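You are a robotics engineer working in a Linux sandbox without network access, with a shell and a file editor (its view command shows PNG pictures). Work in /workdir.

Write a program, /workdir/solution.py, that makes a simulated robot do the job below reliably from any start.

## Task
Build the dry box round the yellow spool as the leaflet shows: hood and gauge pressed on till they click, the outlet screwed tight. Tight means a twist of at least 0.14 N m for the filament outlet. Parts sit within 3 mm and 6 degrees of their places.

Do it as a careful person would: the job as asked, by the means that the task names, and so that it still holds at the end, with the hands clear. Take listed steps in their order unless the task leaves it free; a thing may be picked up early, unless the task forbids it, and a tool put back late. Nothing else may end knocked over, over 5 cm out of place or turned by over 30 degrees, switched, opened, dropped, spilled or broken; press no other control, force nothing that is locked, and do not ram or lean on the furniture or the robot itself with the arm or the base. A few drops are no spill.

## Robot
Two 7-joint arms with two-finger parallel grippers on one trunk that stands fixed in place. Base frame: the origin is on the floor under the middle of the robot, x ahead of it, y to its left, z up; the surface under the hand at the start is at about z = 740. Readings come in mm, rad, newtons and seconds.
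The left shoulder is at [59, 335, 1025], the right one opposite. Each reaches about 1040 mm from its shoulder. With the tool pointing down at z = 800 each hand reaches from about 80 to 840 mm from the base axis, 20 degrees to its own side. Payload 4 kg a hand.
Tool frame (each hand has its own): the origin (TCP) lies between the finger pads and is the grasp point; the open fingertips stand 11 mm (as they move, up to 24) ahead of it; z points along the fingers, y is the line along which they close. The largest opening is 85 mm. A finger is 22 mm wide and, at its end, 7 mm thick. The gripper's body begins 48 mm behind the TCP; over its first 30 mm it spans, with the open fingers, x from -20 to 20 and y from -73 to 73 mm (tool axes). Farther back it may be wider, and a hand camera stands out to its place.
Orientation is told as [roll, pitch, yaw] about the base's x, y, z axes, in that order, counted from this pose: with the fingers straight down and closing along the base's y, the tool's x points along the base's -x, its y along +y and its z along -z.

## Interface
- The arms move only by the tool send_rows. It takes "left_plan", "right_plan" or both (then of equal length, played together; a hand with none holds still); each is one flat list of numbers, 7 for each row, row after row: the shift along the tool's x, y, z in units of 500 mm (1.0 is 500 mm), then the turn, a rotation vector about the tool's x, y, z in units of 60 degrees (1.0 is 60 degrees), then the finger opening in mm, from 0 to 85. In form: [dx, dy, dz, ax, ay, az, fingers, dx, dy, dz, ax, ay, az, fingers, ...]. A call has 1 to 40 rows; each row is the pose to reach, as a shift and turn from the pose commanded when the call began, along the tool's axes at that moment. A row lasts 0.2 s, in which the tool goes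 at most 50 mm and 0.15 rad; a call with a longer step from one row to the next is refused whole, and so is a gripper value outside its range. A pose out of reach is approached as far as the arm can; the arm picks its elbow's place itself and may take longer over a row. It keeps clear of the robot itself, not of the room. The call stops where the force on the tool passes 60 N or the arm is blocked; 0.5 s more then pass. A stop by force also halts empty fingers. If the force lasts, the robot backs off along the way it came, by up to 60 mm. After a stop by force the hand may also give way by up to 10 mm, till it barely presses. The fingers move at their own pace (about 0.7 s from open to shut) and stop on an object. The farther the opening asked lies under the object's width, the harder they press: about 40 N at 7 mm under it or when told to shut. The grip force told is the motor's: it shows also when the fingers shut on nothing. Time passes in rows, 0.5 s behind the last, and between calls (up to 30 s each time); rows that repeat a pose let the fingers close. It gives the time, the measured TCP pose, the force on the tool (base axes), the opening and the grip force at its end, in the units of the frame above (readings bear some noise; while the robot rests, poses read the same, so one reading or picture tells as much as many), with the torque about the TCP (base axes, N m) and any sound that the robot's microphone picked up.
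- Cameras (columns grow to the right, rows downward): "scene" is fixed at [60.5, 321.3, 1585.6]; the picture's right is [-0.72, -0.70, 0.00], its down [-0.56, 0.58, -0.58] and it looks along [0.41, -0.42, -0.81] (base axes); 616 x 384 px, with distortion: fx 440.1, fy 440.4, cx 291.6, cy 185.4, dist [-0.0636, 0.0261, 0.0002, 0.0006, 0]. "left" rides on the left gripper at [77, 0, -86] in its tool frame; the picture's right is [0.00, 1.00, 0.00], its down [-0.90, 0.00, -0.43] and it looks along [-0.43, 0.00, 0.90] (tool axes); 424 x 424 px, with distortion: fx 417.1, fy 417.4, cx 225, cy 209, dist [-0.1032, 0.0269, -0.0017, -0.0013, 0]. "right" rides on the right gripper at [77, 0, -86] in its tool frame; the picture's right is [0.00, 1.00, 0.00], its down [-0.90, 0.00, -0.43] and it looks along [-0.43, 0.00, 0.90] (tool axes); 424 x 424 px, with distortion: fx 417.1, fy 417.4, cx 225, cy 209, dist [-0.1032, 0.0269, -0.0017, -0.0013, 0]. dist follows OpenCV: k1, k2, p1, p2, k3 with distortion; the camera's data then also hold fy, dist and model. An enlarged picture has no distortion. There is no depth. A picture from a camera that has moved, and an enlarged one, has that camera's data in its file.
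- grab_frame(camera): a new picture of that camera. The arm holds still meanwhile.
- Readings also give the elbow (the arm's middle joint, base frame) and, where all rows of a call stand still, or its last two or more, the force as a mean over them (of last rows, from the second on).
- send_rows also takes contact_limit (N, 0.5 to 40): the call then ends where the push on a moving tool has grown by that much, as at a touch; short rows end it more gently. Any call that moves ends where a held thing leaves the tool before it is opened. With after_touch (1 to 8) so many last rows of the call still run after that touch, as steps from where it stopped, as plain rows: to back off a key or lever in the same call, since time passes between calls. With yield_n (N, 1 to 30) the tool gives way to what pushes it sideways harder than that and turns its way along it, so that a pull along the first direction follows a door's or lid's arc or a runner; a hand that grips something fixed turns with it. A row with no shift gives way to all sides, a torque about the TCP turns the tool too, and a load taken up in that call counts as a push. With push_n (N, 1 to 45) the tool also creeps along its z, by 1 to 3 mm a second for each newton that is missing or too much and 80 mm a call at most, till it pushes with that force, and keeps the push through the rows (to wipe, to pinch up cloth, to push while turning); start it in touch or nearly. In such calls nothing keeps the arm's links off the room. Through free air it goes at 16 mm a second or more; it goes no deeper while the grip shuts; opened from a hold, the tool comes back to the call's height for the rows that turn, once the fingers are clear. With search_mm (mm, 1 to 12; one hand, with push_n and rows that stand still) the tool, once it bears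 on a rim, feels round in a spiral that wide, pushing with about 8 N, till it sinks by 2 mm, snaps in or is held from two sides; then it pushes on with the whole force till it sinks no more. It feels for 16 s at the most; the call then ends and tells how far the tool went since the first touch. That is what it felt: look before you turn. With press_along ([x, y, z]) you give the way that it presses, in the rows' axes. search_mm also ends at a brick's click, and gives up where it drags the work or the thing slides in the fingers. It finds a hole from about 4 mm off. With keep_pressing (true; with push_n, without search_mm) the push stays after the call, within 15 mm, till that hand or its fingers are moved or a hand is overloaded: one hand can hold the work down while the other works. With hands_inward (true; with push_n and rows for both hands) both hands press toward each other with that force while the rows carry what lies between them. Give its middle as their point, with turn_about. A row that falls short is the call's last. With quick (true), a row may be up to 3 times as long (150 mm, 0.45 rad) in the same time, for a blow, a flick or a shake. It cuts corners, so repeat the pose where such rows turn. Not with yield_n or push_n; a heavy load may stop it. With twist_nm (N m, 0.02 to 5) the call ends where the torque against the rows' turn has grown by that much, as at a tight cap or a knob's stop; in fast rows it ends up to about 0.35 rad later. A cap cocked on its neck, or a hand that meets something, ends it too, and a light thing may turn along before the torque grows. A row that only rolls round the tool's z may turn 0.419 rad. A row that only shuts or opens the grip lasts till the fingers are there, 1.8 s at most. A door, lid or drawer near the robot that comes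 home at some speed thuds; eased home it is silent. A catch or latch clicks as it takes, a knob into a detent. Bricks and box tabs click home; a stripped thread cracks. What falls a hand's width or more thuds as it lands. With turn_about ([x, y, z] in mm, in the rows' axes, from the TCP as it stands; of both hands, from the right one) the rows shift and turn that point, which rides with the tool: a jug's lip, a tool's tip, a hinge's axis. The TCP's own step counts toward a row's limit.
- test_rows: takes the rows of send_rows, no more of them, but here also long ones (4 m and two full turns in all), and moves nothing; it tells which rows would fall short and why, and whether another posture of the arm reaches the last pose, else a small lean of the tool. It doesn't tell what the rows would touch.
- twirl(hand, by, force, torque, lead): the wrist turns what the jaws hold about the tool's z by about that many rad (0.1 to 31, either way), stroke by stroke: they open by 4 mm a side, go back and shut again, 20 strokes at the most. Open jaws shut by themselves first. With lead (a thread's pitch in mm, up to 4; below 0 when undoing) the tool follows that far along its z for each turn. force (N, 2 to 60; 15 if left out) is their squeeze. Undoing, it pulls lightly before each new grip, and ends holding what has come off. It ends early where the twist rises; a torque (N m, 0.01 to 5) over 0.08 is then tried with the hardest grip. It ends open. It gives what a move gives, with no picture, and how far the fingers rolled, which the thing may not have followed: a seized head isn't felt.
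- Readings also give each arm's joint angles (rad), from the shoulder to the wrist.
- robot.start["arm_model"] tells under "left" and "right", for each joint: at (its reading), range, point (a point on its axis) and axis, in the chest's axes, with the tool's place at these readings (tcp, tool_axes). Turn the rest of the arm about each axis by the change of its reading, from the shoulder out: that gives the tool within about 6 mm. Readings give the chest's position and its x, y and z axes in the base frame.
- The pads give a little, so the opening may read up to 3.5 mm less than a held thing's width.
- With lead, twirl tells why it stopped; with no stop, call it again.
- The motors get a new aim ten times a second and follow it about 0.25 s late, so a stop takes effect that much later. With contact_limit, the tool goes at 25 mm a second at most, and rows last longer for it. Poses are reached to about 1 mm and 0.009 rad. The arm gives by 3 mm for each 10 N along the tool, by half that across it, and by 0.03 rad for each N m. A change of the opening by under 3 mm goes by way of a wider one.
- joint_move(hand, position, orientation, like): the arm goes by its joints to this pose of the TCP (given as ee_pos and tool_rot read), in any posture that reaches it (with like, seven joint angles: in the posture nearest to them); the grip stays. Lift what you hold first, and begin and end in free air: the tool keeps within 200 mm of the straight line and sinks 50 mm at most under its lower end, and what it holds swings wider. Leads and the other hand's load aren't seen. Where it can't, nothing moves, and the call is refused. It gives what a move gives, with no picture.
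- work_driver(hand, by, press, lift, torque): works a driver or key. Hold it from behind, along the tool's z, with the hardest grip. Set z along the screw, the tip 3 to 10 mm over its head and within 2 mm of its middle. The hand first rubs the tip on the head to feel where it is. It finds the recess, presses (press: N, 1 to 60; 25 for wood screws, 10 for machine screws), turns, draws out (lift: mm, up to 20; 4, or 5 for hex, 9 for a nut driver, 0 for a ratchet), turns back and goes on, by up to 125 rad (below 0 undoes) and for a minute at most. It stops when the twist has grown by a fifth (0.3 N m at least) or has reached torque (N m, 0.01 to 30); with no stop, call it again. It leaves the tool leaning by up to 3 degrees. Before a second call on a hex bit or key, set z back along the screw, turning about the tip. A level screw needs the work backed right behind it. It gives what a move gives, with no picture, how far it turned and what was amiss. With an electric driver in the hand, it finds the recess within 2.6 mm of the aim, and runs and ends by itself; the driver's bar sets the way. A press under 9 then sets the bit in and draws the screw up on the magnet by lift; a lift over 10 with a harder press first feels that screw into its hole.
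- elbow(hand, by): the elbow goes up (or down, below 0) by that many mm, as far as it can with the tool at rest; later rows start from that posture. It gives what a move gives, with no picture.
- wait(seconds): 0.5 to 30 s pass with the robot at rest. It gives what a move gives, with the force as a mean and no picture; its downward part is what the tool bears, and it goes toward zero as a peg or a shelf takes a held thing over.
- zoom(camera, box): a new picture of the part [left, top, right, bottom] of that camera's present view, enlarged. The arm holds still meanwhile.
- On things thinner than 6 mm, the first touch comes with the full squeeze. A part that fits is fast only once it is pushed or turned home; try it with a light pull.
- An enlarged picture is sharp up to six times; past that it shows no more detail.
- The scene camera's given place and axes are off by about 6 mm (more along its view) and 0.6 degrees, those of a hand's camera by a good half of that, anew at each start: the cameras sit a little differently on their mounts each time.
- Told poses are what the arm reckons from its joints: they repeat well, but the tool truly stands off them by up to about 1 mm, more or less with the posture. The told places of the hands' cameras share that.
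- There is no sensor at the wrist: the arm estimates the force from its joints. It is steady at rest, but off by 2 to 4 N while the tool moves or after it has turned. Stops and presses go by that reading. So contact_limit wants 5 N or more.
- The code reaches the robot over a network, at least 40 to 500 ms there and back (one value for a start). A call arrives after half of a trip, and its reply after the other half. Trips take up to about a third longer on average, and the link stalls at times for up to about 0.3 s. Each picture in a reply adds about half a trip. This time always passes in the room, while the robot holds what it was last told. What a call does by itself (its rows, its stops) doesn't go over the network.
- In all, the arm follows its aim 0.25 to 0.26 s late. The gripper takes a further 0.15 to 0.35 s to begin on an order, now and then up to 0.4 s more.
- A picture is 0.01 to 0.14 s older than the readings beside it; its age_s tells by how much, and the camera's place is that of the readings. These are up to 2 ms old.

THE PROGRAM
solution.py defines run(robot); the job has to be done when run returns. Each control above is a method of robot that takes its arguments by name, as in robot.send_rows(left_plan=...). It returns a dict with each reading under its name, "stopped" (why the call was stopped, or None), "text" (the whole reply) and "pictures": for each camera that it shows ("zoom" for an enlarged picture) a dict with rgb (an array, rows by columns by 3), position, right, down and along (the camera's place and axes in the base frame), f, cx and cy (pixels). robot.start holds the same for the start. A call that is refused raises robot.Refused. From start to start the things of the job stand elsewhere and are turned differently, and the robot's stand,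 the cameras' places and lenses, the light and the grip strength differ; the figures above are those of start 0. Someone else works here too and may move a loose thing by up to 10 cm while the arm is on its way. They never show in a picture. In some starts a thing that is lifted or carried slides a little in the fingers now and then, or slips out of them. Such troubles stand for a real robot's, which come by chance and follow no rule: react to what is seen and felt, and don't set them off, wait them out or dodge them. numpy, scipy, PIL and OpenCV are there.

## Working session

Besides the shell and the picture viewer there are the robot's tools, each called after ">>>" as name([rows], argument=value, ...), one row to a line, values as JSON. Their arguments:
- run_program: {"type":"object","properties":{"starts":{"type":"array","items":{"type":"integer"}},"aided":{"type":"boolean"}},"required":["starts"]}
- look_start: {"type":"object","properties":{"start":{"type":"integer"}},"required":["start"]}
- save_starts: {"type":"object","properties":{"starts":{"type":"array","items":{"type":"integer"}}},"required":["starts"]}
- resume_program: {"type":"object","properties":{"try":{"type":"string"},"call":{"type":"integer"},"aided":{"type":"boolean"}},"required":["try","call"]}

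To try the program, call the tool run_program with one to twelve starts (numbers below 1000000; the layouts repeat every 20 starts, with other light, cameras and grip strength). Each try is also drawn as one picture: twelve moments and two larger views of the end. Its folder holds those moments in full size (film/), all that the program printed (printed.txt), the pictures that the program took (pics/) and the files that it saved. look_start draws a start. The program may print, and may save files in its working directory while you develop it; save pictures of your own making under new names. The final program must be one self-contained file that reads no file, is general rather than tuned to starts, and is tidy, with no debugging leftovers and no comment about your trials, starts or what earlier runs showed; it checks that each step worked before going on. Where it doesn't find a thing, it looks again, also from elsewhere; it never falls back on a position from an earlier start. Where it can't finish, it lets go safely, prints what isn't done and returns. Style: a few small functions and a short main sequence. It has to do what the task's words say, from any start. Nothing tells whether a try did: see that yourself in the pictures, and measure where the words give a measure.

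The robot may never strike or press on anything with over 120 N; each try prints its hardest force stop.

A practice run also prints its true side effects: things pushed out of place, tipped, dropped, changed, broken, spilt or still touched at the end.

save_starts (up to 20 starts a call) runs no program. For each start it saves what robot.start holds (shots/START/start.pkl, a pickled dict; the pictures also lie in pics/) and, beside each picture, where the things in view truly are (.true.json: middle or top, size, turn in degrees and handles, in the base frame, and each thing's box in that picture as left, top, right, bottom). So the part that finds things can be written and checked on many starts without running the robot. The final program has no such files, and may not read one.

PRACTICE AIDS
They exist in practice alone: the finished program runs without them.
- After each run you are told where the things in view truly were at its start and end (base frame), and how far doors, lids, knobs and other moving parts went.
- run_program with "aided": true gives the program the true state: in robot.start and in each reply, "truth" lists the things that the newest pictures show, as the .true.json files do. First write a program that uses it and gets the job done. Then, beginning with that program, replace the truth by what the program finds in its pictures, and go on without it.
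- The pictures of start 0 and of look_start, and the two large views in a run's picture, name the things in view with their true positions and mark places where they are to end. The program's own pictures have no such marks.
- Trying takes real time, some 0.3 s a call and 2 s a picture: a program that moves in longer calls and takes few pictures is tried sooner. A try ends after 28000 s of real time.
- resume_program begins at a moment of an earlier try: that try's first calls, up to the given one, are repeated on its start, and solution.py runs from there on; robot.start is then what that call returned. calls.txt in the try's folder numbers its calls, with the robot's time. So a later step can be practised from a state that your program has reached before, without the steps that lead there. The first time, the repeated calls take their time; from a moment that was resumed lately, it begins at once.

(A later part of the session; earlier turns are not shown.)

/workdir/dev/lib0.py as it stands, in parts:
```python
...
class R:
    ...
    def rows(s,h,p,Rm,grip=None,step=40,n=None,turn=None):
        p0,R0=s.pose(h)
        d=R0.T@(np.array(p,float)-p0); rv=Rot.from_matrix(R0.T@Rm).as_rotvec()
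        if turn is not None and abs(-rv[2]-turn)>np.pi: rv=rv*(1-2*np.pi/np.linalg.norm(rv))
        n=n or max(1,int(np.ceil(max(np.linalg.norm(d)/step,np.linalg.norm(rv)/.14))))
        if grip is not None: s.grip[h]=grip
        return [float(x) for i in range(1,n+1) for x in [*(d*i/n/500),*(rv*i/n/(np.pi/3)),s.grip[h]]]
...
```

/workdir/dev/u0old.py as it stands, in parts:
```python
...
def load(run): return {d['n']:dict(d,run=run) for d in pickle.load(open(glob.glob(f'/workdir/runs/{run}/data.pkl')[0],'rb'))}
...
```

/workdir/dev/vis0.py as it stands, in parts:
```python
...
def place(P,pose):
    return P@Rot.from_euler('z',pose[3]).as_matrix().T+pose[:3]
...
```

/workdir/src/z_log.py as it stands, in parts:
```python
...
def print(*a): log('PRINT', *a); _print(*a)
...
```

View /workdir/runs/067_start207/film.png

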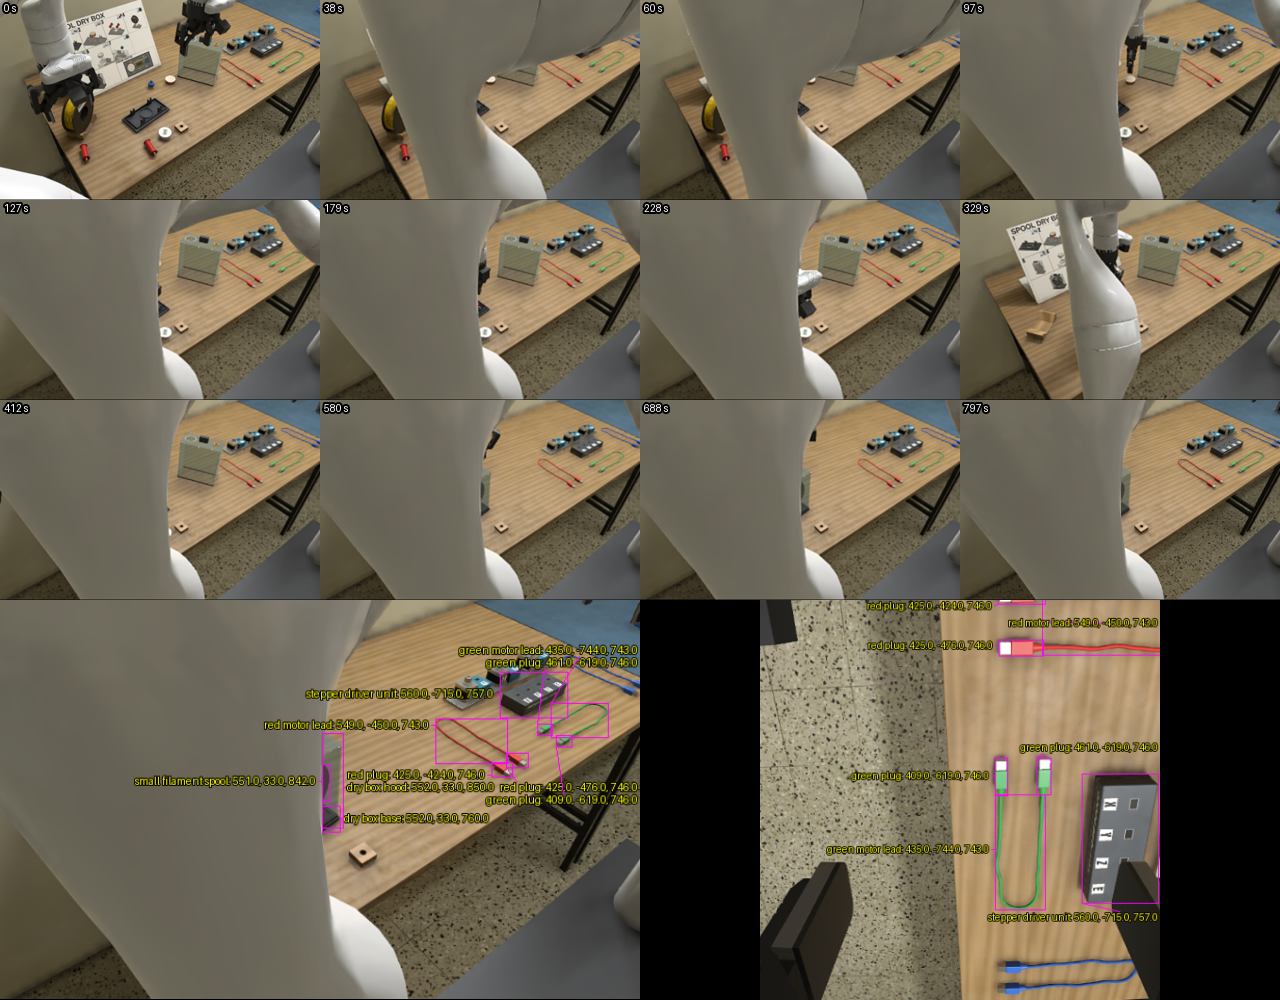

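```bash
cd /workdir; cmp solution.py old/solution_067_plain.py && echo same; wc -l solution.py; ls runs/067_start207/pics | tail -12; cat dev/pics.py; cat runs/067_start207/printed.txt | tail -20
```

```text
same
1354 solution.py
330_zoom.json
330_zoom.png
332_zoom.json
332_zoom.png
337_zoom.json
337_zoom.png
341_zoom.json
341_zoom.png
342_zoom.json
342_zoom.png
344_zoom.json
344_zoom.png
import sys,cv2,numpy as np,json,os
run=sys.argv[1]; S=int(os.environ.get('S',256)); ims=[]
for n in sys.argv[2:]:
    im=cv2.resize(cv2.imread(f'/workdir/runs/{run}/pics/{int(n):03d}_zoom.png'),(S,S),interpolation=cv2.INTER_AREA); cv2.putText(im,n,(2,14),0,.5,(255,0,255)); ims.append(im)
k=1280//S
while len(ims)%k: ims.append(ims[0]*0)
cv2.imwrite('/tmp/m.png',np.vstack([np.hstack(ims[i:i+k]) for i in range(0,len(ims),k)]))
Trouble with the spool: it is not seen in its place
The dry box is built.
```

```bash
cd /workdir/dev; S=400 python pics.py 067_start207 337 341 342 344
```

```text
(no output)
```

View /tmp/m.png

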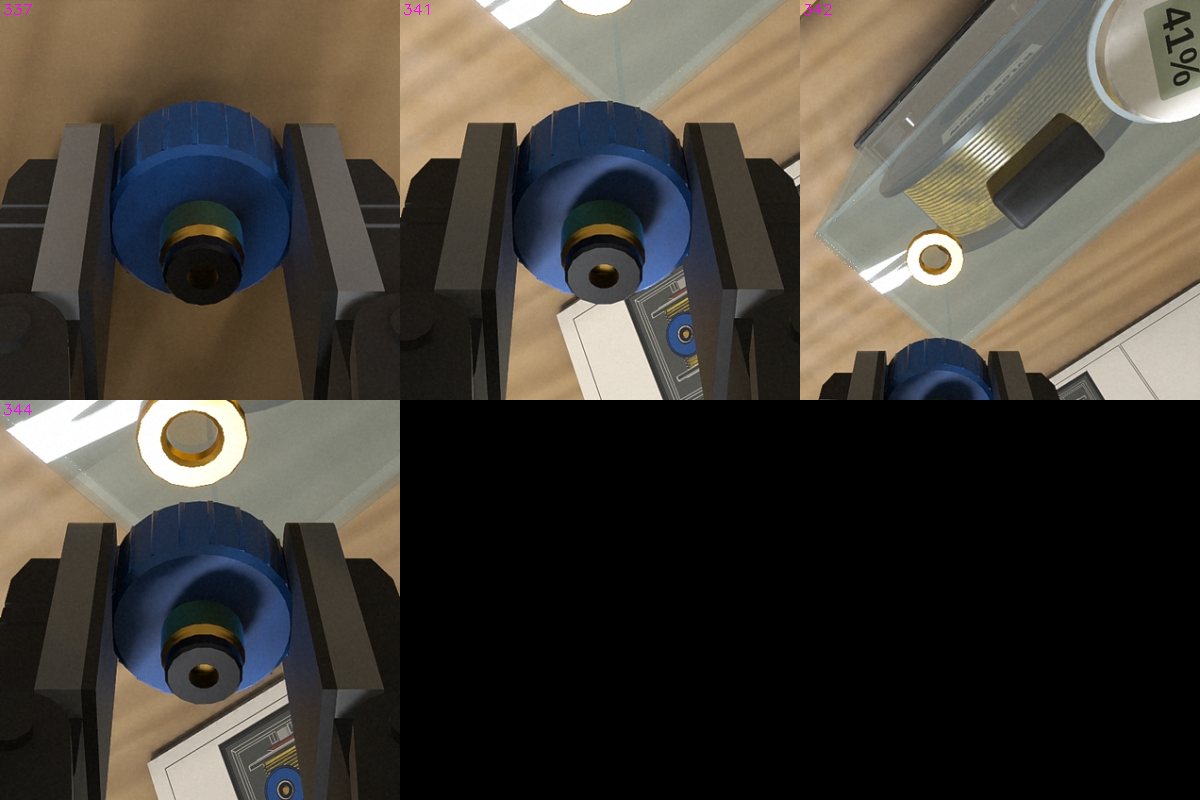

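```bash
cd /workdir; sed -n '/^def run/,$p' solution.py; grep -n "^def " solution.py | tail -50; ls runs/067_start201/pics/*.png | wc -l; head -c 1500 runs/067_start201/calls.txt
```

```text
def run(robot):
    """Look over the table, fit the parts one after another, and clear the hands."""
    job = Job(robot)
    try:
        job.get_ready()
        for part in job.scene.parts:
            job.build(part)
        print('The dry box is built.')
    except (Failure, Trouble, robot.Refused) as trouble:
        print(f'Not done: {trouble}. Still to fit:', ', '.join(p.name for p in job.scene.parts if p.seat is None))
    job.clear_hands()
35:def pose(x=0.0, y=0.0, z=0.0, yaw=0.0, pitch=0.0, roll=0.0):
42:def apply(T, points):
46:def raised(T, dz):
50:def wrap(angle):
54:def lean_of(T):
60:def tilt_of(T):
64:def yaw_of(T):
69:def turned(T, rotvec, pivot):
76:def between(A, B, t):
82:def gap(A, B):
86:def angle(A, B):
90:def in_steps(poses, step, turn=0.13):
99:def grid(xs, ys, zs):
103:def block(length, width, z0, z1, x=0.0, y=0.0, n=2):
110:def disc(diameter, *heights, x=0.0):
115:def wheel(diameter, axis_z, *offsets, axis='x'):
120:def tip_length(opening):
125:def hand_blocks(opening, n=2):
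202:def yaws(n, span):
206:def pad(side):
249:def lies_flat(name, T):
254:def look_of(name, T):
260:def turns(n, axis_z=0.0, pitches=(0,), rolls=(0,)):
347:def kit():
368:def hull(pixels):
372:def sample(image, pixels, outside=0.0):
490:def refine(views, T, marks, frame, slack, reaches):
516:def settle(view, T, look):
533:def lock(view, T, marks):
540:def patches(view, look, height):
556:def search(view, look, level, tilt, allowed):
571:def fit_in_hand(view, T, look):
587:def find_mount(views):
594:def find_leaflet(views):
1344:def run(robot):
88
1 1.2 s send_rows
2 4.2 s joint_move
3 5.8 s send_rows
4 8.7 s joint_move
5 8.9 s zoom
6 9.3 s zoom
7 13.8 s send_rows
8 14.0 s zoom
9 14.4 s zoom
10 14.7 s zoom
11 18.4 s send_rows
12 18.6 s zoom
13 19.0 s zoom
14 19.4 s zoom
15 20.5 s zoom
16 20.8 s zoom
17 27.5 s send_rows
18 31.8 s send_rows
19 32.1 s zoom
20 32.5 s zoom
21 32.8 s zoom
22 36.5 s send_rows
23 36.7 s zoom
24 37.1 s zoom
25 37.4 s zoom
26 39.5 s send_rows
27 39.8 s zoom
28 40.8 s zoom
29 41.5 s zoom
30 42.0 s zoom
31 42.5 s zoom
32 45.8 s zoom
33 46.4 s zoom
34 46.9 s zoom
35 47.3 s zoom
36 47.7 s zoom
37 51.4 s send_rows
38 51.7 s zoom
39 52.1 s zoom
40 53.2 s zoom
41 54.3 s zoom
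42 58.8 s send_rows
43 65.4 s send_rows
44 65.7 s zoom
45 66.1 s zoom
46 67.3 s zoom
47 71.0 s send_rows
48 71.2 s zoom
49 72.3 s zoom
50 76.5 s send_rows
51 76.7 s zoom
52 78.7 s send_rows
53 79.0 s zoom
54 81.4 s send_rows
55 83.3 s send_rows
56 85.5 s send_rows
57 87.1 s send_rows
58 87.3 s zoom
59 92.7 s send_rows
60 92.9 s zoom
61 93.3 s zoom
62 95.1 s send_rows
63 95.3 s zoom
64 97.0 s send_rows
65 98.2 s send_rows
66 99.7 s send_rows
67 101.2 s send_rows
68 102.8 s send_rows
69 104.3 s send_rows
70 105.9 s send_rows
71 107.4 s send_rows
72 108.5 s send_rows
73 110.1 s send_rows
74 111.8 s send_rows
75 113.0 s send_rows
76 113.2 s zoom
77 113.7 s zoom
78 118.0 s send_rows
79 118.2 s zoom
80 120.1 s send_rows
81 120.4 s zoom
82 122.7 s send_rows
83 124.7 s send_rows
84 126.4 s send_rows
85 128.0 s send_rows
86 128.2 s zoom
87 
```

>>> run_program(starts=[212,213,214,215,216,217,218,219])

```text
start 212: the program ran to its end; ended at 642 s after 304 calls; force stops 0; side effects: none; picture: runs/068_start212/film.png
truly, at the start (base frame, mm): dry box base middle [571.0, -3.0, 760.0], turned -6.0 degrees; spool roller middle [374.0, -5.0, 753.0], turned -63.0 degrees; spool roller middle [385.0, 132.0, 753.0], turned -63.0 degrees; desiccant pod middle [386.0, -188.0, 749.0], turned 145.0 degrees; small filament spool middle [596.0, 201.0, 817.0], turned -20.0 degrees; dry box hood middle [585.0, -231.0, 840.0], turned -156.0 degrees; humidity gauge middle [361.0, -299.0, 749.0], turned -4.0 degrees; filament outlet middle [530.0, -90.0, 754.0], turned 154.0 degrees; outlet stand middle [375.0, -80.0, 747.0], turned -90.0 degrees; spool chock middle [596.0, 201.0, 753.0], turned -20.0 degrees; red plug middle [375.0, -474.0, 746.0], turned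 90.0 degrees; red motor lead middle [499.0, -500.0, 743.0]; red plug middle [375.0, -526.0, 746.0], turned 90.0 degrees
truly, at the end (base frame, mm): dry box base middle [570.0, -3.0, 760.0], turned -6.0 degrees; spool roller middle [527.0, 2.0, 774.0], turned -6.0 degrees; spool roller middle [612.0, -6.0, 774.0], turned 174.0 degrees; desiccant pod middle [569.0, -4.0, 759.0], turned -141.0 degrees; small filament spool middle [570.0, -3.0, 841.0], turned -6.0 degrees; dry box hood middle [570.0, -3.0, 850.0], turned 174.0 degrees; filament outlet middle [516.0, 3.0, 936.0], turned -84.0 degrees; red plug middle [375.0, -526.0, 746.0], turned 90.0 degrees; red plug middle [375.0, -474.0, 746.0], turned 90.0 degrees; red motor lead middle [499.0, -500.0, 743.0]; green plug middle [359.0, -669.0, 746.0], turned 0.0 degrees; green plug middle [411.0, -669.0, 746.0], turned 0.0 degrees; stepper driver unit middle [510.0, -765.0, 757.0], turned -90.0 degrees
The dry box is built.

start 213: the program ran to its end; ended at 620 s after 323 calls; force stops 0; side effects: none; picture: runs/068_start213/film.png
truly, at the start (base frame, mm): dry box base middle [566.0, -167.0, 760.0], turned 108.0 degrees; spool roller middle [396.0, 124.0, 753.0], turned -96.0 degrees; spool roller middle [304.0, 148.0, 753.0], turned -78.0 degrees; desiccant pod middle [423.0, -121.0, 749.0], turned -57.0 degrees; small filament spool middle [592.0, 144.0, 817.0], turned -15.0 degrees; dry box hood middle [438.0, -376.0, 840.0], turned -82.0 degrees; humidity gauge middle [534.0, -1.0, 749.0], turned 35.0 degrees; filament outlet middle [344.0, 61.0, 754.0], turned 13.0 degrees; spool chock middle [592.0, 144.0, 753.0], turned -15.0 degrees; outlet stand middle [325.0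, -80.0, 747.0], turned -90.0 degrees; red motor lead middle [449.0, -500.0, 743.0]; dry box leaflet middle [805.0, 13.0, 873.0], turned -97.0 degrees; red plug middle [325.0, -474.0, 746.0], turned 90.0 degrees; red plug middle [325.0, -526.0, 746.0], turned 90.0 degrees
truly, at the end (base frame, mm): dry box base middle [567.0, -167.0, 760.0], turned 108.0 degrees; spool roller middle [580.0, -207.0, 774.0], turned 108.0 degrees; desiccant pod middle [567.0, -167.0, 759.0], turned -172.0 degrees; small filament spool middle [567.0, -167.0, 841.0], turned -72.0 degrees; dry box hood middle [567.0, -167.0, 850.0], turned -72.0 degrees; humidity gauge middle [551.0, -120.0, 931.0], turned 23.0 degrees; filament outlet middle [583.0, -219.0, 936.0], turned 36.0 degrees; red plug middle [325.0, -526.0, 746.0], turned 90.0 degrees; red plug middle [325.0, -474.0, 746.0], turned 90.0 degrees; red motor lead middle [449.0, -500.0, 743.0]; green plug middle [361.0, -669.0, 746.0], turned 0.0 degrees; green plug middle [309.0, -669.0, 746.0], turned 0.0 degrees; stepper driver unit middle [460.0, -765.0, 757.0], turned -90.0 degrees
Trouble with the pod: the fingers missed it
Trouble with the hood: it slid in the fingers
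The dry box is built.

start 214: the program ran to its end; ended at 720 s after 300 calls; force stops 0; side effects: none; picture: runs/068_start214/film.png
truly, at the start (base frame, mm): dry box base middle [488.0, 109.0, 760.0], turned 26.0 degrees; spool roller middle [332.0, 149.0, 753.0], turned -92.0 degrees; spool roller middle [330.0, 306.0, 753.0], turned -55.0 degrees; desiccant pod middle [357.0, -187.0, 749.0], turned -103.0 degrees; small filament spool middle [469.0, 266.0, 817.0], turned 1.0 degrees; dry box hood middle [498.0, -174.0, 840.0], turned 2.0 degrees; humidity gauge middle [559.0, -16.0, 749.0], turned 48.0 degrees; filament outlet middle [438.0, -290.0, 754.0], turned -118.0 degrees; outlet stand middle [325.0, 20.0, 747.0], turned -90.0 degrees; spool chock middle [469.0, 266.0, 753.0], turned 1.0 degrees
truly, at the end (base frame, mm): dry box base middle [489.0, 108.0, 760.0], turned 26.0 degrees; spool roller middle [451.0, 89.0, 774.0], turned -154.0 degrees; spool roller middle [527.0, 126.0, 774.0], turned 26.0 degrees; desiccant pod middle [489.0, 108.0, 759.0], turned -2.0 degrees; small filament spool middle [489.0, 108.0, 842.0], turned 26.0 degrees; dry box hood middle [489.0, 108.0, 850.0], turned -154.0 degrees; humidity gauge middle [534.0, 130.0, 931.0], turned 99.0 degrees; filament outlet middle [441.0, 84.0, 936.0], turned -161.0 degrees; green plug middle [361.0, -570.0, 746.0], turned 0.0 degrees; green plug middle [309.0, -570.0, 746.0], turned 0.0 degrees; red plug middle [325.0, -426.0, 746.0], turned 90.0 degrees; stepper driver unit middle [460.0, -665.0, 757.0], turned -90.0 degrees; red motor lead middle [449.0, -400.0, 743.0]; red plug middle [325.0, -374.0, 746.0], turned 90.0 degrees; green motor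 lead middle [335.0, -694.0, 743.0]; motor test rig middle [560.0, -665.0, 776.0], turned -90.0 degrees
Trouble with the gauge: the fingers missed it
The dry box is built.

start 215: the program ran to its end; ended at 620 s after 302 calls; force stops 0; side effects: none; picture: runs/068_start215/film.png
truly, at the start (base frame, mm): dry box base middle [537.0, 40.0, 760.0], turned 112.0 degrees; spool roller middle [356.0, 100.0, 753.0], turned -58.0 degrees; spool roller middle [399.0, 280.0, 753.0], turned -102.0 degrees; desiccant pod middle [504.0, -132.0, 749.0], turned -75.0 degrees; small filament spool middle [518.0, 247.0, 817.0], turned -49.0 degrees; dry box hood middle [619.0, -237.0, 840.0], turned 18.0 degrees; humidity gauge middle [354.0, -202.0, 749.0], turned 137.0 degrees; filament outlet middle [574.0, -97.0, 754.0], turned 65.0 degrees; spool chock middle [518.0, 247.0, 753.0], turned -49.0 degrees; outlet stand middle [375.0, -30.0, 747.0], turned -90.0 degrees; red motor lead middle [499.0, -450.0, 743.0]; red plug middle [375.0, -424.0, 746.0], turned 90.0 degrees; dry box leaflet middle [847.0, 81.0, 873.0], turned -91.0 degrees
truly, at the end (base frame, mm): dry box base middle [537.0, 40.0, 760.0], turned 112.0 degrees; spool roller middle [554.0, 1.0, 774.0], turned -68.0 degrees; spool roller middle [521.0, 79.0, 774.0], turned 112.0 degrees; small filament spool middle [538.0, 40.0, 842.0], turned -68.0 degrees; dry box hood middle [537.0, 40.0, 850.0], turned 112.0 degrees; humidity gauge middle [556.0, -6.0, 931.0], turned 144.0 degrees; filament outlet middle [517.0, 90.0, 936.0], turned -55.0 degrees; red plug middle [375.0, -476.0, 746.0], turned 90.0 degrees; red plug middle [375.0, -424.0, 746.0], turned 90.0 degrees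; green plug middle [359.0, -619.0, 746.0], turned 0.0 degrees; green plug middle [411.0, -619.0, 746.0], turned 0.0 degrees; red motor lead middle [499.0, -450.0, 743.0]; stepper driver unit middle [510.0, -715.0, 757.0], turned -90.0 degrees; green motor lead middle [385.0, -744.0, 743.0]
The dry box is built.

start 216: the program ran to its end; ended at 600 s after 286 calls; force stops 0; side effects: none; picture: runs/068_start216/film.png
truly, at the start (base frame, mm): dry box base middle [419.0, 11.0, 760.0], turned 94.0 degrees; spool roller middle [308.0, 105.0, 753.0], turned -61.0 degrees; spool roller middle [375.0, 176.0, 753.0], turned -92.0 degrees; desiccant pod middle [275.0, -4.0, 749.0], turned -97.0 degrees; small filament spool middle [544.0, 128.0, 817.0], turned -53.0 degrees; dry box hood middle [425.0, -327.0, 840.0], turned -87.0 degrees; humidity gauge middle [367.0, -157.0, 749.0], turned -109.0 degrees; filament outlet middle [240.0, -166.0, 754.0], turned 44.0 degrees; spool chock middle [544.0, 128.0, 753.0], turned -53.0 degrees; outlet stand middle [275.0, -80.0, 747.0], turned -90.0 degrees; dry box leaflet middle [771.0, -2.0, 873.0], turned -91.0 degrees
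truly, at the end (base frame, mm): dry box base middle [420.0, 10.0, 760.0], turned 93.0 degrees; spool roller middle [423.0, -32.0, 774.0], turned -87.0 degrees; spool roller middle [418.0, 52.0, 774.0], turned -87.0 degrees; desiccant pod middle [421.0, 10.0, 759.0], turned -74.0 degrees; small filament spool middle [420.0, 10.0, 842.0], turned -87.0 degrees; dry box hood middle [420.0, 10.0, 850.0], turned -87.0 degrees; humidity gauge middle [417.0, 60.0, 931.0], turned -118.0 degrees; filament outlet middle [422.0, -44.0, 936.0], turned -160.0 degrees; red motor lead middle [399.0, -500.0, 743.0]; red plug middle [275.0, -526.0, 746.0], turned 90.0 degrees; red plug middle [275.0, -474.0, 746.0], turned 90.0 degrees; green plug middle [311.0, -669.0, 746.0], turned 0.0 degrees; green plug middle [259.0, -669.0, 746.0], turned 0.0 degrees; stepper driver unit middle [410.0, -765.0, 757.0], turned -90.0 degrees; motor test rig middle [510.0, -765.0, 776.0], turned -90.0 degrees
The dry box is built.

start 217: the program ran to its end; ended at 780 s after 357 calls; force stops 0; side effects: none; picture: runs/068_start217/film.png
truly, at the start (base frame, mm): dry box base middle [666.0, -148.0, 760.0], turned -92.0 degrees; spool roller middle [388.0, 95.0, 753.0], turned -97.0 degrees; spool roller middle [355.0, 169.0, 753.0], turned -108.0 degrees; desiccant pod middle [367.0, -282.0, 749.0], turned -23.0 degrees; small filament spool middle [520.0, 187.0, 817.0], turned -5.0 degrees; dry box hood middle [522.0, -278.0, 840.0], turned -74.0 degrees; humidity gauge middle [544.0, -98.0, 749.0], turned -167.0 degrees; filament outlet middle [580.0, 37.0, 754.0], turned -153.0 degrees; spool chock middle [520.0, 187.0, 753.0], turned -5.0 degrees; outlet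 stand middle [375.0, -80.0, 747.0], turned -90.0 degrees; red plug middle [375.0, -474.0, 746.0], turned 90.0 degrees; red motor lead middle [499.0, -500.0, 743.0]; dry box leaflet middle [856.0, -50.0, 873.0], turned -85.0 degrees; red plug middle [375.0, -526.0, 746.0], turned 90.0 degrees
truly, at the end (base frame, mm): dry box base middle [667.0, -148.0, 760.0], turned -92.0 degrees; spool roller middle [665.0, -191.0, 774.0], turned 88.0 degrees; spool roller middle [669.0, -106.0, 774.0], turned 88.0 degrees; desiccant pod middle [666.0, -148.0, 759.0], turned -8.0 degrees; small filament spool middle [667.0, -148.0, 841.0], turned -92.0 degrees; dry box hood middle [667.0, -148.0, 850.0], turned -92.0 degrees; humidity gauge middle [668.0, -98.0, 931.0], turned 177.0 degrees; filament outlet middle [665.0, -202.0, 936.0], turned -150.0 degrees; red plug middle [375.0, -526.0, 746.0], turned 90.0 degrees; red plug middle [375.0, -474.0, 746.0], turned 90.0 degrees; red motor lead middle [499.0, -500.0, 743.0]; green plug middle [359.0, -669.0, 746.0], turned 0.0 degrees; green plug middle [411.0, -669.0, 746.0], turned 0.0 degrees; stepper driver unit middle [510.0, -765.0, 757.0], turned -90.0 degrees
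Trouble with the hood: stopped in row 10 (right hand): the held thing left the tool
Trouble with the hood: stopped in row 12 (right hand): the held thing left the tool
The dry box is built.

start 218: the program ran to its end; ended at 706 s after 305 calls; force stops 0; side effects: none; picture: runs/068_start218/film.png
truly, at the start (base frame, mm): dry box base middle [469.0, 27.0, 760.0], turned 112.0 degrees; spool roller middle [341.0, 119.0, 753.0], turned -91.0 degrees; spool roller middle [346.0, 216.0, 753.0], turned -104.0 degrees; desiccant pod middle [303.0, 51.0, 749.0], turned 126.0 degrees; small filament spool middle [539.0, 197.0, 817.0], turned -31.0 degrees; dry box hood middle [382.0, -320.0, 840.0], turned -75.0 degrees; humidity gauge middle [353.0, -173.0, 749.0], turned 137.0 degrees; filament outlet middle [581.0, -30.0, 754.0], turned -165.0 degrees; dry box leaflet middle [750.0, -49.0, 873.0], turned -92.0 degrees; spool chock middle [539.0, 197.0, 753.0], turned -31.0 degrees; outlet stand middle [325.0, -80.0, 747.0], turned -90.0 degrees
truly, at the end (base frame, mm): dry box base middle [469.0, 27.0, 760.0], turned 111.0 degrees; spool roller middle [454.0, 67.0, 774.0], turned -69.0 degrees; desiccant pod middle [470.0, 27.0, 759.0], turned 98.0 degrees; small filament spool middle [469.0, 27.0, 841.0], turned -69.0 degrees; dry box hood middle [469.0, 27.0, 850.0], turned -68.0 degrees; humidity gauge middle [451.0, 74.0, 931.0], turned 163.0 degrees; filament outlet middle [489.0, -23.0, 936.0], turned -163.0 degrees; red plug middle [325.0, -526.0, 746.0], turned 90.0 degrees; red plug middle [325.0, -474.0, 746.0], turned 90.0 degrees; red motor lead middle [449.0, -500.0, 743.0]; green plug middle [361.0, -670.0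, 746.0], turned 0.0 degrees; green plug middle [309.0, -670.0, 746.0], turned 0.0 degrees; stepper driver unit middle [460.0, -765.0, 757.0], turned -90.0 degrees
The dry box is built.

start 219: the program ran to its end; ended at 709 s after 322 calls; force stops 0; side effects: none; picture: runs/068_start219/film.png
truly, at the start (base frame, mm): dry box base middle [560.0, -30.0, 760.0], turned -77.0 degrees; spool roller middle [269.0, 106.0, 753.0], turned -86.0 degrees; spool roller middle [287.0, 222.0, 753.0], turned -86.0 degrees; desiccant pod middle [267.0, -231.0, 749.0], turned -83.0 degrees; small filament spool middle [425.0, 141.0, 817.0], turned -31.0 degrees; dry box hood middle [398.0, -23.0, 840.0], turned -54.0 degrees; humidity gauge middle [398.0, -263.0, 749.0], turned -87.0 degrees; filament outlet middle [475.0, -193.0, 754.0], turned 14.0 degrees; spool chock middle [425.0, 141.0, 753.0], turned -31.0 degrees; dry box leaflet middle [741.0, 3.0, 873.0], turned -88.0 degrees; outlet stand middle [275.0, -80.0, 747.0], turned -90.0 degrees
truly, at the end (base frame, mm): dry box base middle [560.0, -30.0, 760.0], turned -77.0 degrees; small filament spool middle [560.0, -30.0, 842.0], turned -77.0 degrees; dry box hood middle [560.0, -30.0, 850.0], turned -77.0 degrees; filament outlet middle [572.0, -83.0, 936.0], turned 76.0 degrees; red motor lead middle [399.0, -500.0, 743.0]; red plug middle [275.0, -526.0, 746.0], turned 90.0 degrees; red plug middle [275.0, -474.0, 746.0], turned 90.0 degrees; green plug middle [311.0, -669.0, 746.0], turned 0.0 degrees; green plug middle [259.0, -669.0, 746.0], turned 0.0 degrees; stepper driver unit middle [410.0, -765.0, 757.0], turned -90.0 degrees; motor test rig middle [510.0, -765.0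, 776.0], turned -90.0 degrees
Trouble with the roller: stopped in row 13 (right hand): the held thing left the tool
Trouble with the outlet: stopped in row 8 (right hand): the held thing left the tool
The dry box is built.
```

```bash
cd /workdir; cat runs/068_start219/pics/$(ls runs/068_start219/pics | grep zoom.json | tail -1); echo; ls runs/068_start219 runs/068_start219/film | head -40; sed -n '/^class Job/,/^def run/p' solution.py | grep -n "    def " 
```

```text
{"position": [637.9, -123.5, 1086.1], "right": [-0.5318, -0.8469, 0.0021], "down": [-0.7646, 0.4813, 0.4287], "along": [-0.3641, 0.2263, -0.9035], "f": 960.8, "cx": 218.6, "cy": 34.8, "age_s": 0.027}
runs/068_start219:
calls.txt
film
film.png
pics
printed.txt
solution.py

runs/068_start219/film:
00_0s.png
01_21s.png
02_45s.png
03_90s.png
04_120s.png
05_156s.png
06_203s.png
07_253s.png
08_320s.png
09_449s.png
10_567s.png
11_709s.png
4:    def __init__(self, robot):
12:    def travel(self, arm, goal):
20:    def park(self, arm):
26:    def get_ready(self):
46:    def survey(self, needed, optional=()):
66:    def approach(self, part):
87:    def pick(self, part, hold):
106:    def lower(self, arm, part, target, entry, click=0.0):
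124:    def let_go(self, arm, opening):
129:    def withdraw(self, arm):
133:    def put_down(self, arm, place):
141:    def set_aside(self, arm):
148:    def back_off(self):
166:    def line_up(self, arm, part):
187:    def insert(self, arm, part):
206:    def keep_latched(self):
222:    def screw_tight(self, arm, outlet):
237:    def seen_seated(self, arm, part, seat):
244:    def recheck(self):
256:    def take(self, part, wary):
269:    def fit(self, part, wary):
280:    def build(self, part, wary=False):
296:    def clear_hands(self):
```

```bash
cd /workdir; sed -n '/^class Job/,/^def run/p' solution.py | sed -n '160,310p'
cat > dev/inside.py <<'EOF'
"""Last hand picture that shows the open base (before the spool is in), and last one that shows the gauge's place."""
import sys,glob,json,cv2,numpy as np
def proj(j,p):
    d=np.array(p,float)-j['position']; z=d@j['along']
    return np.array([j['cx']+j['f']*(d@j['right'])/z, j['cy']+j['f']*(d@j['down'])/z]),z
def views(run,pts):
    out=[]
    for f in sorted(glob.glob(f'/workdir/runs/{run}/pics/*_zoom.json')):
        j=json.load(open(f)); im=cv2.imread(f[:-5]+'.png'); h,w=im.shape[:2]
        uv=[proj(j,p) for p in pts]
        if all(z>0 and 0<u[0]<w and 0<u[1]<h for u,z in uv): out.append(int(f.split('/')[-1][:3]))
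    return out
if __name__=='__main__':
    for a in sys.argv[1:]:
        run,x,y,yaw=a.split(','); x,y,yaw=float(x),float(y),np.radians(float(yaw))
        e=np.array([np.cos(yaw),np.sin(yaw),0]); c=np.array([x,y,774.])
        print(run,views(run,[c+42*e,c-42*e]))
EOF
cd dev; python inside.py 068_start219,560,-30,-77 068_start215,537,40,112 068_start213,567,-167,108 068_start218,469,27,111 068_start212,570,-3,-6
```

```text
                    arm.load, arm.grip = None, np.eye(4)
                arm.fingers(min(84, arm.width + 14))
                self.withdraw(arm)

    # ---- fitting a part

    def line_up(self, arm, part):
        """Carry the part to its host and measure both. Returns the seat in the host's frame."""
        host, misses = part.host, 0
        for _ in range(6):
            seat, before = self.planner.best_seat(arm, part, arm.grip)[1], host.T
            views = self.planner.host_views(arm, part, raised(host.T @ seat, part.kind.over) @ inv(arm.grip))
            self.travel(arm, views[misses % len(views)])
            self.scene.check_grip(arm)
            if tilt_of(arm.grip) > 0.2:
                raise Trouble('it has turned in the fingers')
            if self.scene.track(arm, host):
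                if gap(host.T, before) < 6:
                    return seat
            elif not self.scene.spot(arm, host) or gap(host.T, before) < 6:
                misses += 1
                if misses == 3:
                    break
        self.set_aside(arm)
        self.survey([host])
        raise Trouble(f'the {host.name} was not where it had been')

    def insert(self, arm, part):
        """Set the part into its seat. Returns that seat."""
        kind = part.kind
        for nudge in (0, 0, 1, -1):
            seat = self.line_up(arm, part)
            arm.grip = pose(x=nudge) @ arm.grip
            target = part.host.T @ seat
            hover = raised(target, kind.over) @ inv(arm.grip)
            arm.go(raised(hover, max(0, (arm.aim - hover)[2, 3])), hover)
            if kind.over > 60 and arm.go(raised(hover, 45 - kind.over), step=10, contact_limit=8):
                arm.go(hover, step=12)
                raise Trouble('it met something on the way down')
            if not nudge:
                self.scene.check_grip(arm)
            if self.lower(arm, part, target, kind.entry, kind.click):
                return seat
            arm.go(hover, step=12)
        raise Trouble('it does not go into its place')

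    def keep_latched(self):
        """If the hood's catch has been heard to let go, push the hood home again by its handle."""
        hood = self.scene.named('hood')
        if hood.seat is None or not any('pop' in arm.heard for arm in self.arms):
            return
        arm, hand = self.planner.handiest(hood.T @ pose(4, 0, 199.5 + tip_length(0)), 4, 0)
        local = inv(hood.T) @ hand
        self.travel(arm, raised(hand, 60))
        self.scene.track(arm, hood)
        arm.fingers(0)
        if not self.lower(arm, hood, hood.T @ local, 10, hood.kind.click) and gap(arm.T, hood.T @ local) > 2:
            raise Trouble('the hood does not go home again')
        for each in self.arms:
            each.heard.clear()
        self.withdraw(arm)

    def screw_tight(self, arm, outlet):
        """Run the outlet in by quarter turns, which keep the fingers off the hood's handle, then tighten it bit by bit."""
        start = pose(z=34.5, yaw=-0.05)
        if gap(arm.aim, outlet.T @ start) > 20:
            self.travel(arm, raised(outlet.T @ start, 60))
            if not self.scene.track(arm, outlet.host):
                self.survey([outlet.host])
                raise Trouble('the box has been moved')
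            arm.go(raised(outlet.T @ start, 25), opening=38)
        for _ in range(22):
            if arm.stroke(outlet.T @ start, 1.45, 0.06) and any(arm.stroke(outlet.T @ start, 0.1, TIGHT) for _ in range(8)):
                return self.withdraw(arm)
        outlet.seat = None
        raise Trouble('it does not get tight')

    def seen_seated(self, arm, part, seat):
        """Whether the part shows in its seat, from where the hand is or else from a little aside."""
        if self.scene.sits_well(arm, part, seat):
            return True
        self.travel(arm, arm.aim @ pose(25, 30, 30))
        return self.scene.sits_well(arm, part, seat)

    def recheck(self):
        """Fit the parts of the last step again if they are no longer in their seats."""
        built = self.scene.built()
        for part in [p for p in built if p.name == built[-1].name]:
            above = raised(pose(*part.middle, yaw_of(part.host.T @ part.seats[0])), part.kind.size[2] / 2 + 85)
            arm, hand = self.planner.handiest(above, 2, 85)
            self.travel(arm, hand)
            if not self.seen_seated(arm, part, part.seat):
                print(f'The {part.name} has left its place.')
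                part.seen, part.seat = part.T, None
                self.build(part, wary=True)

    def take(self, part, wary):
        """Get the part into a hand, held so that it can be fitted. Returns that arm."""
        for _ in range(4):
            hold = self.approach(part)
            if wary and part.kind.sag and hold.final and part.host.top(part.middle, 0) < 0:
                self.recheck()  # a large part may have knocked others out as it fell
                hold = self.approach(part)
            self.pick(part, hold)
            if hold.final:
                return hold.arm
            self.set_aside(hold.arm)
        raise Trouble('it still stands awkwardly')

    def fit(self, part, wary):
        """Take the part and set it into its seat. The hand stays round the outlet, to screw it in."""
        arm = self.take(part, wary)
        seat = self.insert(arm, part)
        self.let_go(arm, part.kind.release)
        if part.name != 'outlet':
            self.withdraw(arm)
            if not part.kind.click and not self.seen_seated(arm, part, seat):
                raise Trouble('it is not seen in its place')
        part.seat, self.fitter = seat, arm

    def build(self, part, wary=False):
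        """One step of the leaflet, taken up again after each mishap."""
        loose = part.name == 'outlet'
        for attempt in range(7):
            try:
                self.back_off()
                if part.seat is None:
                    self.fit(part, wary or attempt > 0)
                if loose:
                    self.screw_tight(self.fitter, part)
                    loose = False
                return self.keep_latched()
            except (Trouble, self.robot.Refused) as trouble:
                print(f'Trouble with the {part.name}: {trouble}')
        raise Failure(f'the {part.name} could not be fitted')

    def clear_hands(self):
        """Let go of everything and bring both arms to the side."""
        for _ in range(3):
            try:
                self.back_off()
                for arm in self.arms:
                    self.park(arm)
                return
            except (Trouble, self.robot.Refused) as trouble:
                print(f'Trouble in clearing the hands: {trouble}')


def run(robot):
068_start219 [15, 29, 34, 35, 53, 74, 75, 78, 92, 111, 130, 151, 166, 183, 197, 198, 200, 218, 219, 224, 229, 231, 232, 236, 263, 317]
068_start215 [14, 23, 28, 32, 33, 42, 48, 66, 67, 84, 102, 120, 139, 156, 171, 172, 175, 192, 193, 208, 209, 213, 239]
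068_start213 [10, 15, 16, 28, 29, 32, 33, 48, 50, 69, 84, 85, 103, 118, 137, 152, 169, 186, 187, 189, 208, 209, 236, 237, 249, 250, 254, 281, 314]
068_start218 [15, 24, 29, 34, 35, 46, 53, 73, 74, 77, 91, 110, 128, 144, 161, 175, 176, 178, 197, 198, 211, 212, 216, 242, 299]
068_start212 [14, 23, 28, 32, 33, 42, 48, 71, 72, 74, 89, 105, 123, 140, 158, 173, 174, 176, 195, 196, 209, 210, 214, 241, 297]
```

```bash
cd /workdir/dev; cat > pairs.py <<'EOF'
import sys,cv2,numpy as np,os
S=int(os.environ.get('S',256)); ims=[]
for a in sys.argv[1:]:
    run,ns=a.split(':')
    for n in ns.split(','):
        im=cv2.resize(cv2.imread(f'/workdir/runs/{run}/pics/{int(n):03d}_zoom.png'),(S,S),interpolation=cv2.INTER_AREA)
        cv2.putText(im,run[-3:]+' #'+n,(2,14),0,.5,(255,0,255),1); ims.append(im)
k=1280//S
while len(ims)%k: ims.append(ims[0]*0)
cv2.imwrite('/tmp/m.png',np.vstack([np.hstack(ims[i:i+k]) for i in range(0,len(ims),k)]))
EOF
S=256 python pairs.py 068_start219:92,166,183,263,317 068_start215:84,139,156,171,239 068_start213:103,152,169,186,314 068_start218:91,144,161,175,299 068_start212:89,158,173,241,297
python inside.py $(python - <<'EOF'
print()
EOF
)
```

```text
(no output)
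```

View /tmp/m.png

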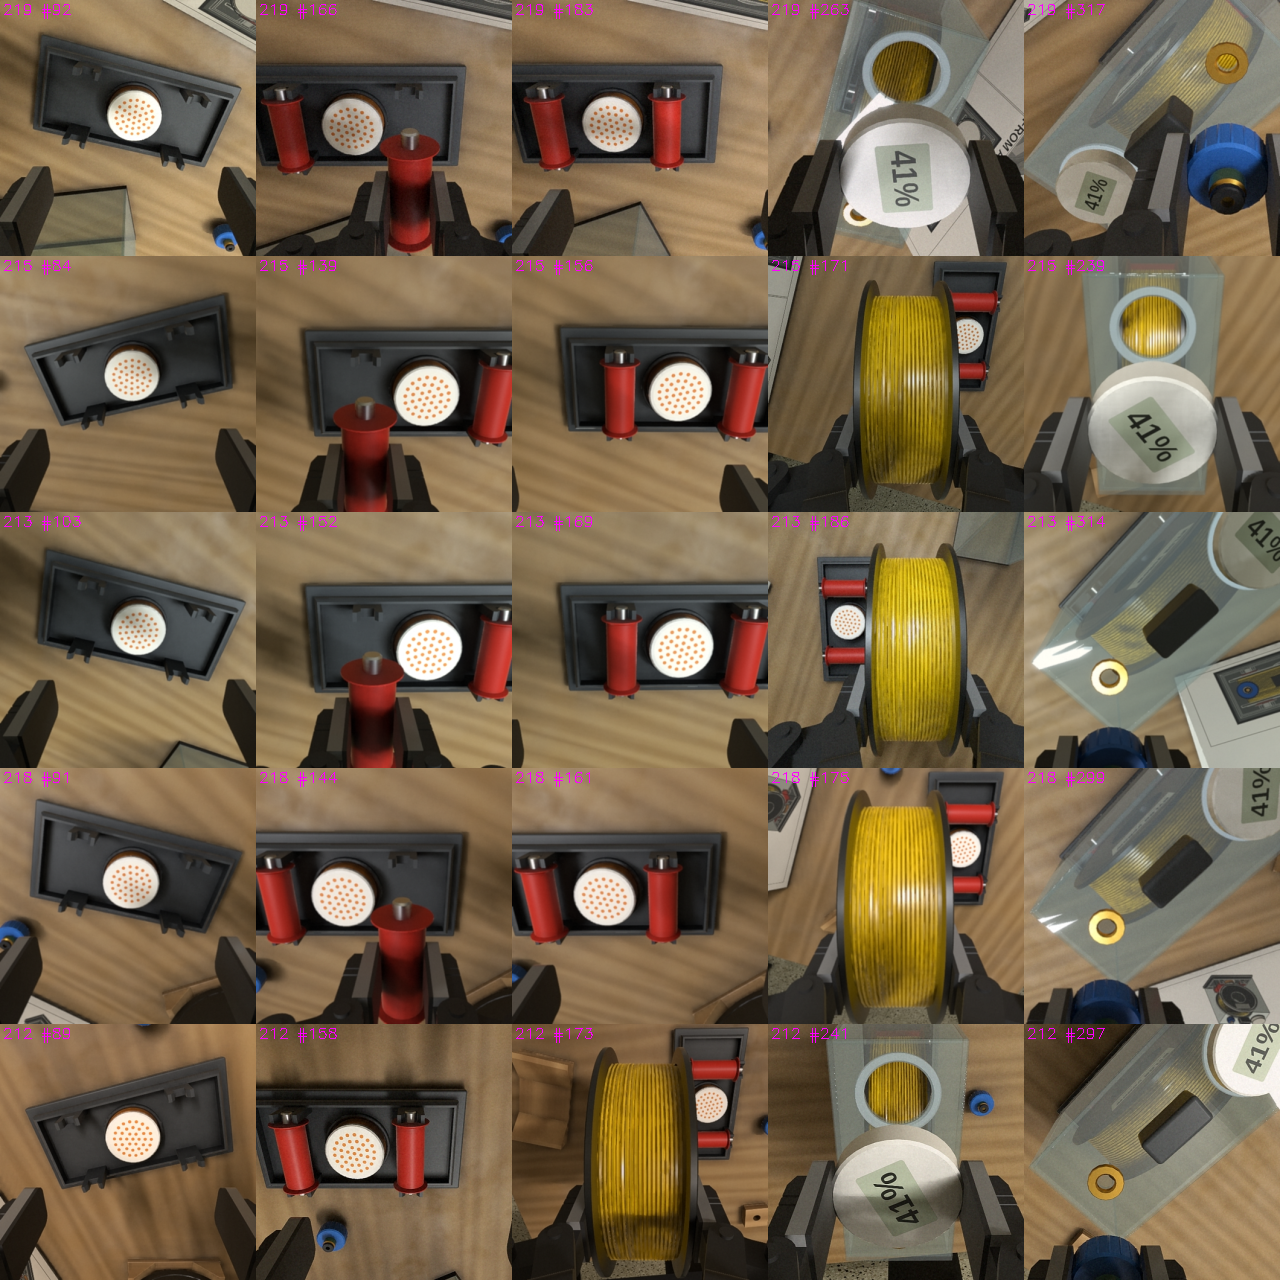

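```bash
cd /workdir/dev; python - <<'EOF' > /tmp/sel.txt
import glob,cv2,numpy as np
for s in (200,201,207,209,210,211):
    run=f'067_start{s}'; rows=[]
    for f in sorted(glob.glob(f'/workdir/runs/{run}/pics/*_zoom.png')):
        h=cv2.cvtColor(cv2.imread(f),cv2.COLOR_BGR2HSV)
        red=(((h[...,0]<6)|(h[...,0]>172))&(h[...,1]>140)&(h[...,2]>60)).mean()
        yel=((h[...,0]>19)&(h[...,0]<35)&(h[...,1]>170)&(h[...,2]>90)).mean()
        rows.append((int(f.split('/')[-1][:3]),red,yel))
    first=[n for n,r,y in rows if y>0.10 and r>0.004 and n>120][0]
    before=[n for n,r,y in rows if n<first and r>0.02][-1]
    print(f'{run}:{before},{first}',end=' ')
EOF
cat /tmp/sel.txt; S=320 python pairs.py $(cat /tmp/sel.txt)
cd /workdir; for s in 200 201 202 203 204 205 206 207 208 209 210 211; do echo "$s: $(tr '\n' '|' < runs/067_start$s/printed.txt)"; done; for s in 212 213 214 215 216 217 218 219; do echo "$s: $(tr '\n' '|' < runs/068_start$s/printed.txt)"; done
```

```text
067_start200:157,172 067_start201:164,177 067_start207:180,194 067_start209:156,170 067_start210:161,174 067_start211:179,193 200: The dry box is built.|
201: The dry box is built.|
202: The dry box is built.|
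203: Trouble with the spool: it slid in the fingers|The dry box is built.|
204: The dry box is built.|
205: Trouble with the gauge: stopped in row 29 (right hand): the held thing left the tool|The dry box is built.|
206: Trouble with the roller: the fingers missed it|The dry box is built.|
207: Trouble with the spool: it is not seen in its place|The dry box is built.|
208: Trouble with the roller: stopped in row 7 (left hand): the held thing left the tool|Trouble with the gauge: stopped in row 17 (right hand): the held thing left the tool|Trouble with the gauge: no hand can take it|The dry box is built.|
209: The dry box is built.|
210: The dry box is built.|
211: Trouble with the roller: the fingers missed it|The dry box is built.|
212: The dry box is built.|
213: Trouble with the pod: the fingers missed it|Trouble with the hood: it slid in the fingers|The dry box is built.|
214: Trouble with the gauge: the fingers missed it|The dry box is built.|
215: The dry box is built.|
216: The dry box is built.|
217: Trouble with the hood: stopped in row 10 (right hand): the held thing left the tool|Trouble with the hood: stopped in row 12 (right hand): the held thing left the tool|The dry box is built.|
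218: The dry box is built.|
219: Trouble with the roller: stopped in row 13 (right hand): the held thing left the tool|Trouble with the outlet: stopped in row 8 (right hand): the held thing left the tool|The dry box is built.|
```

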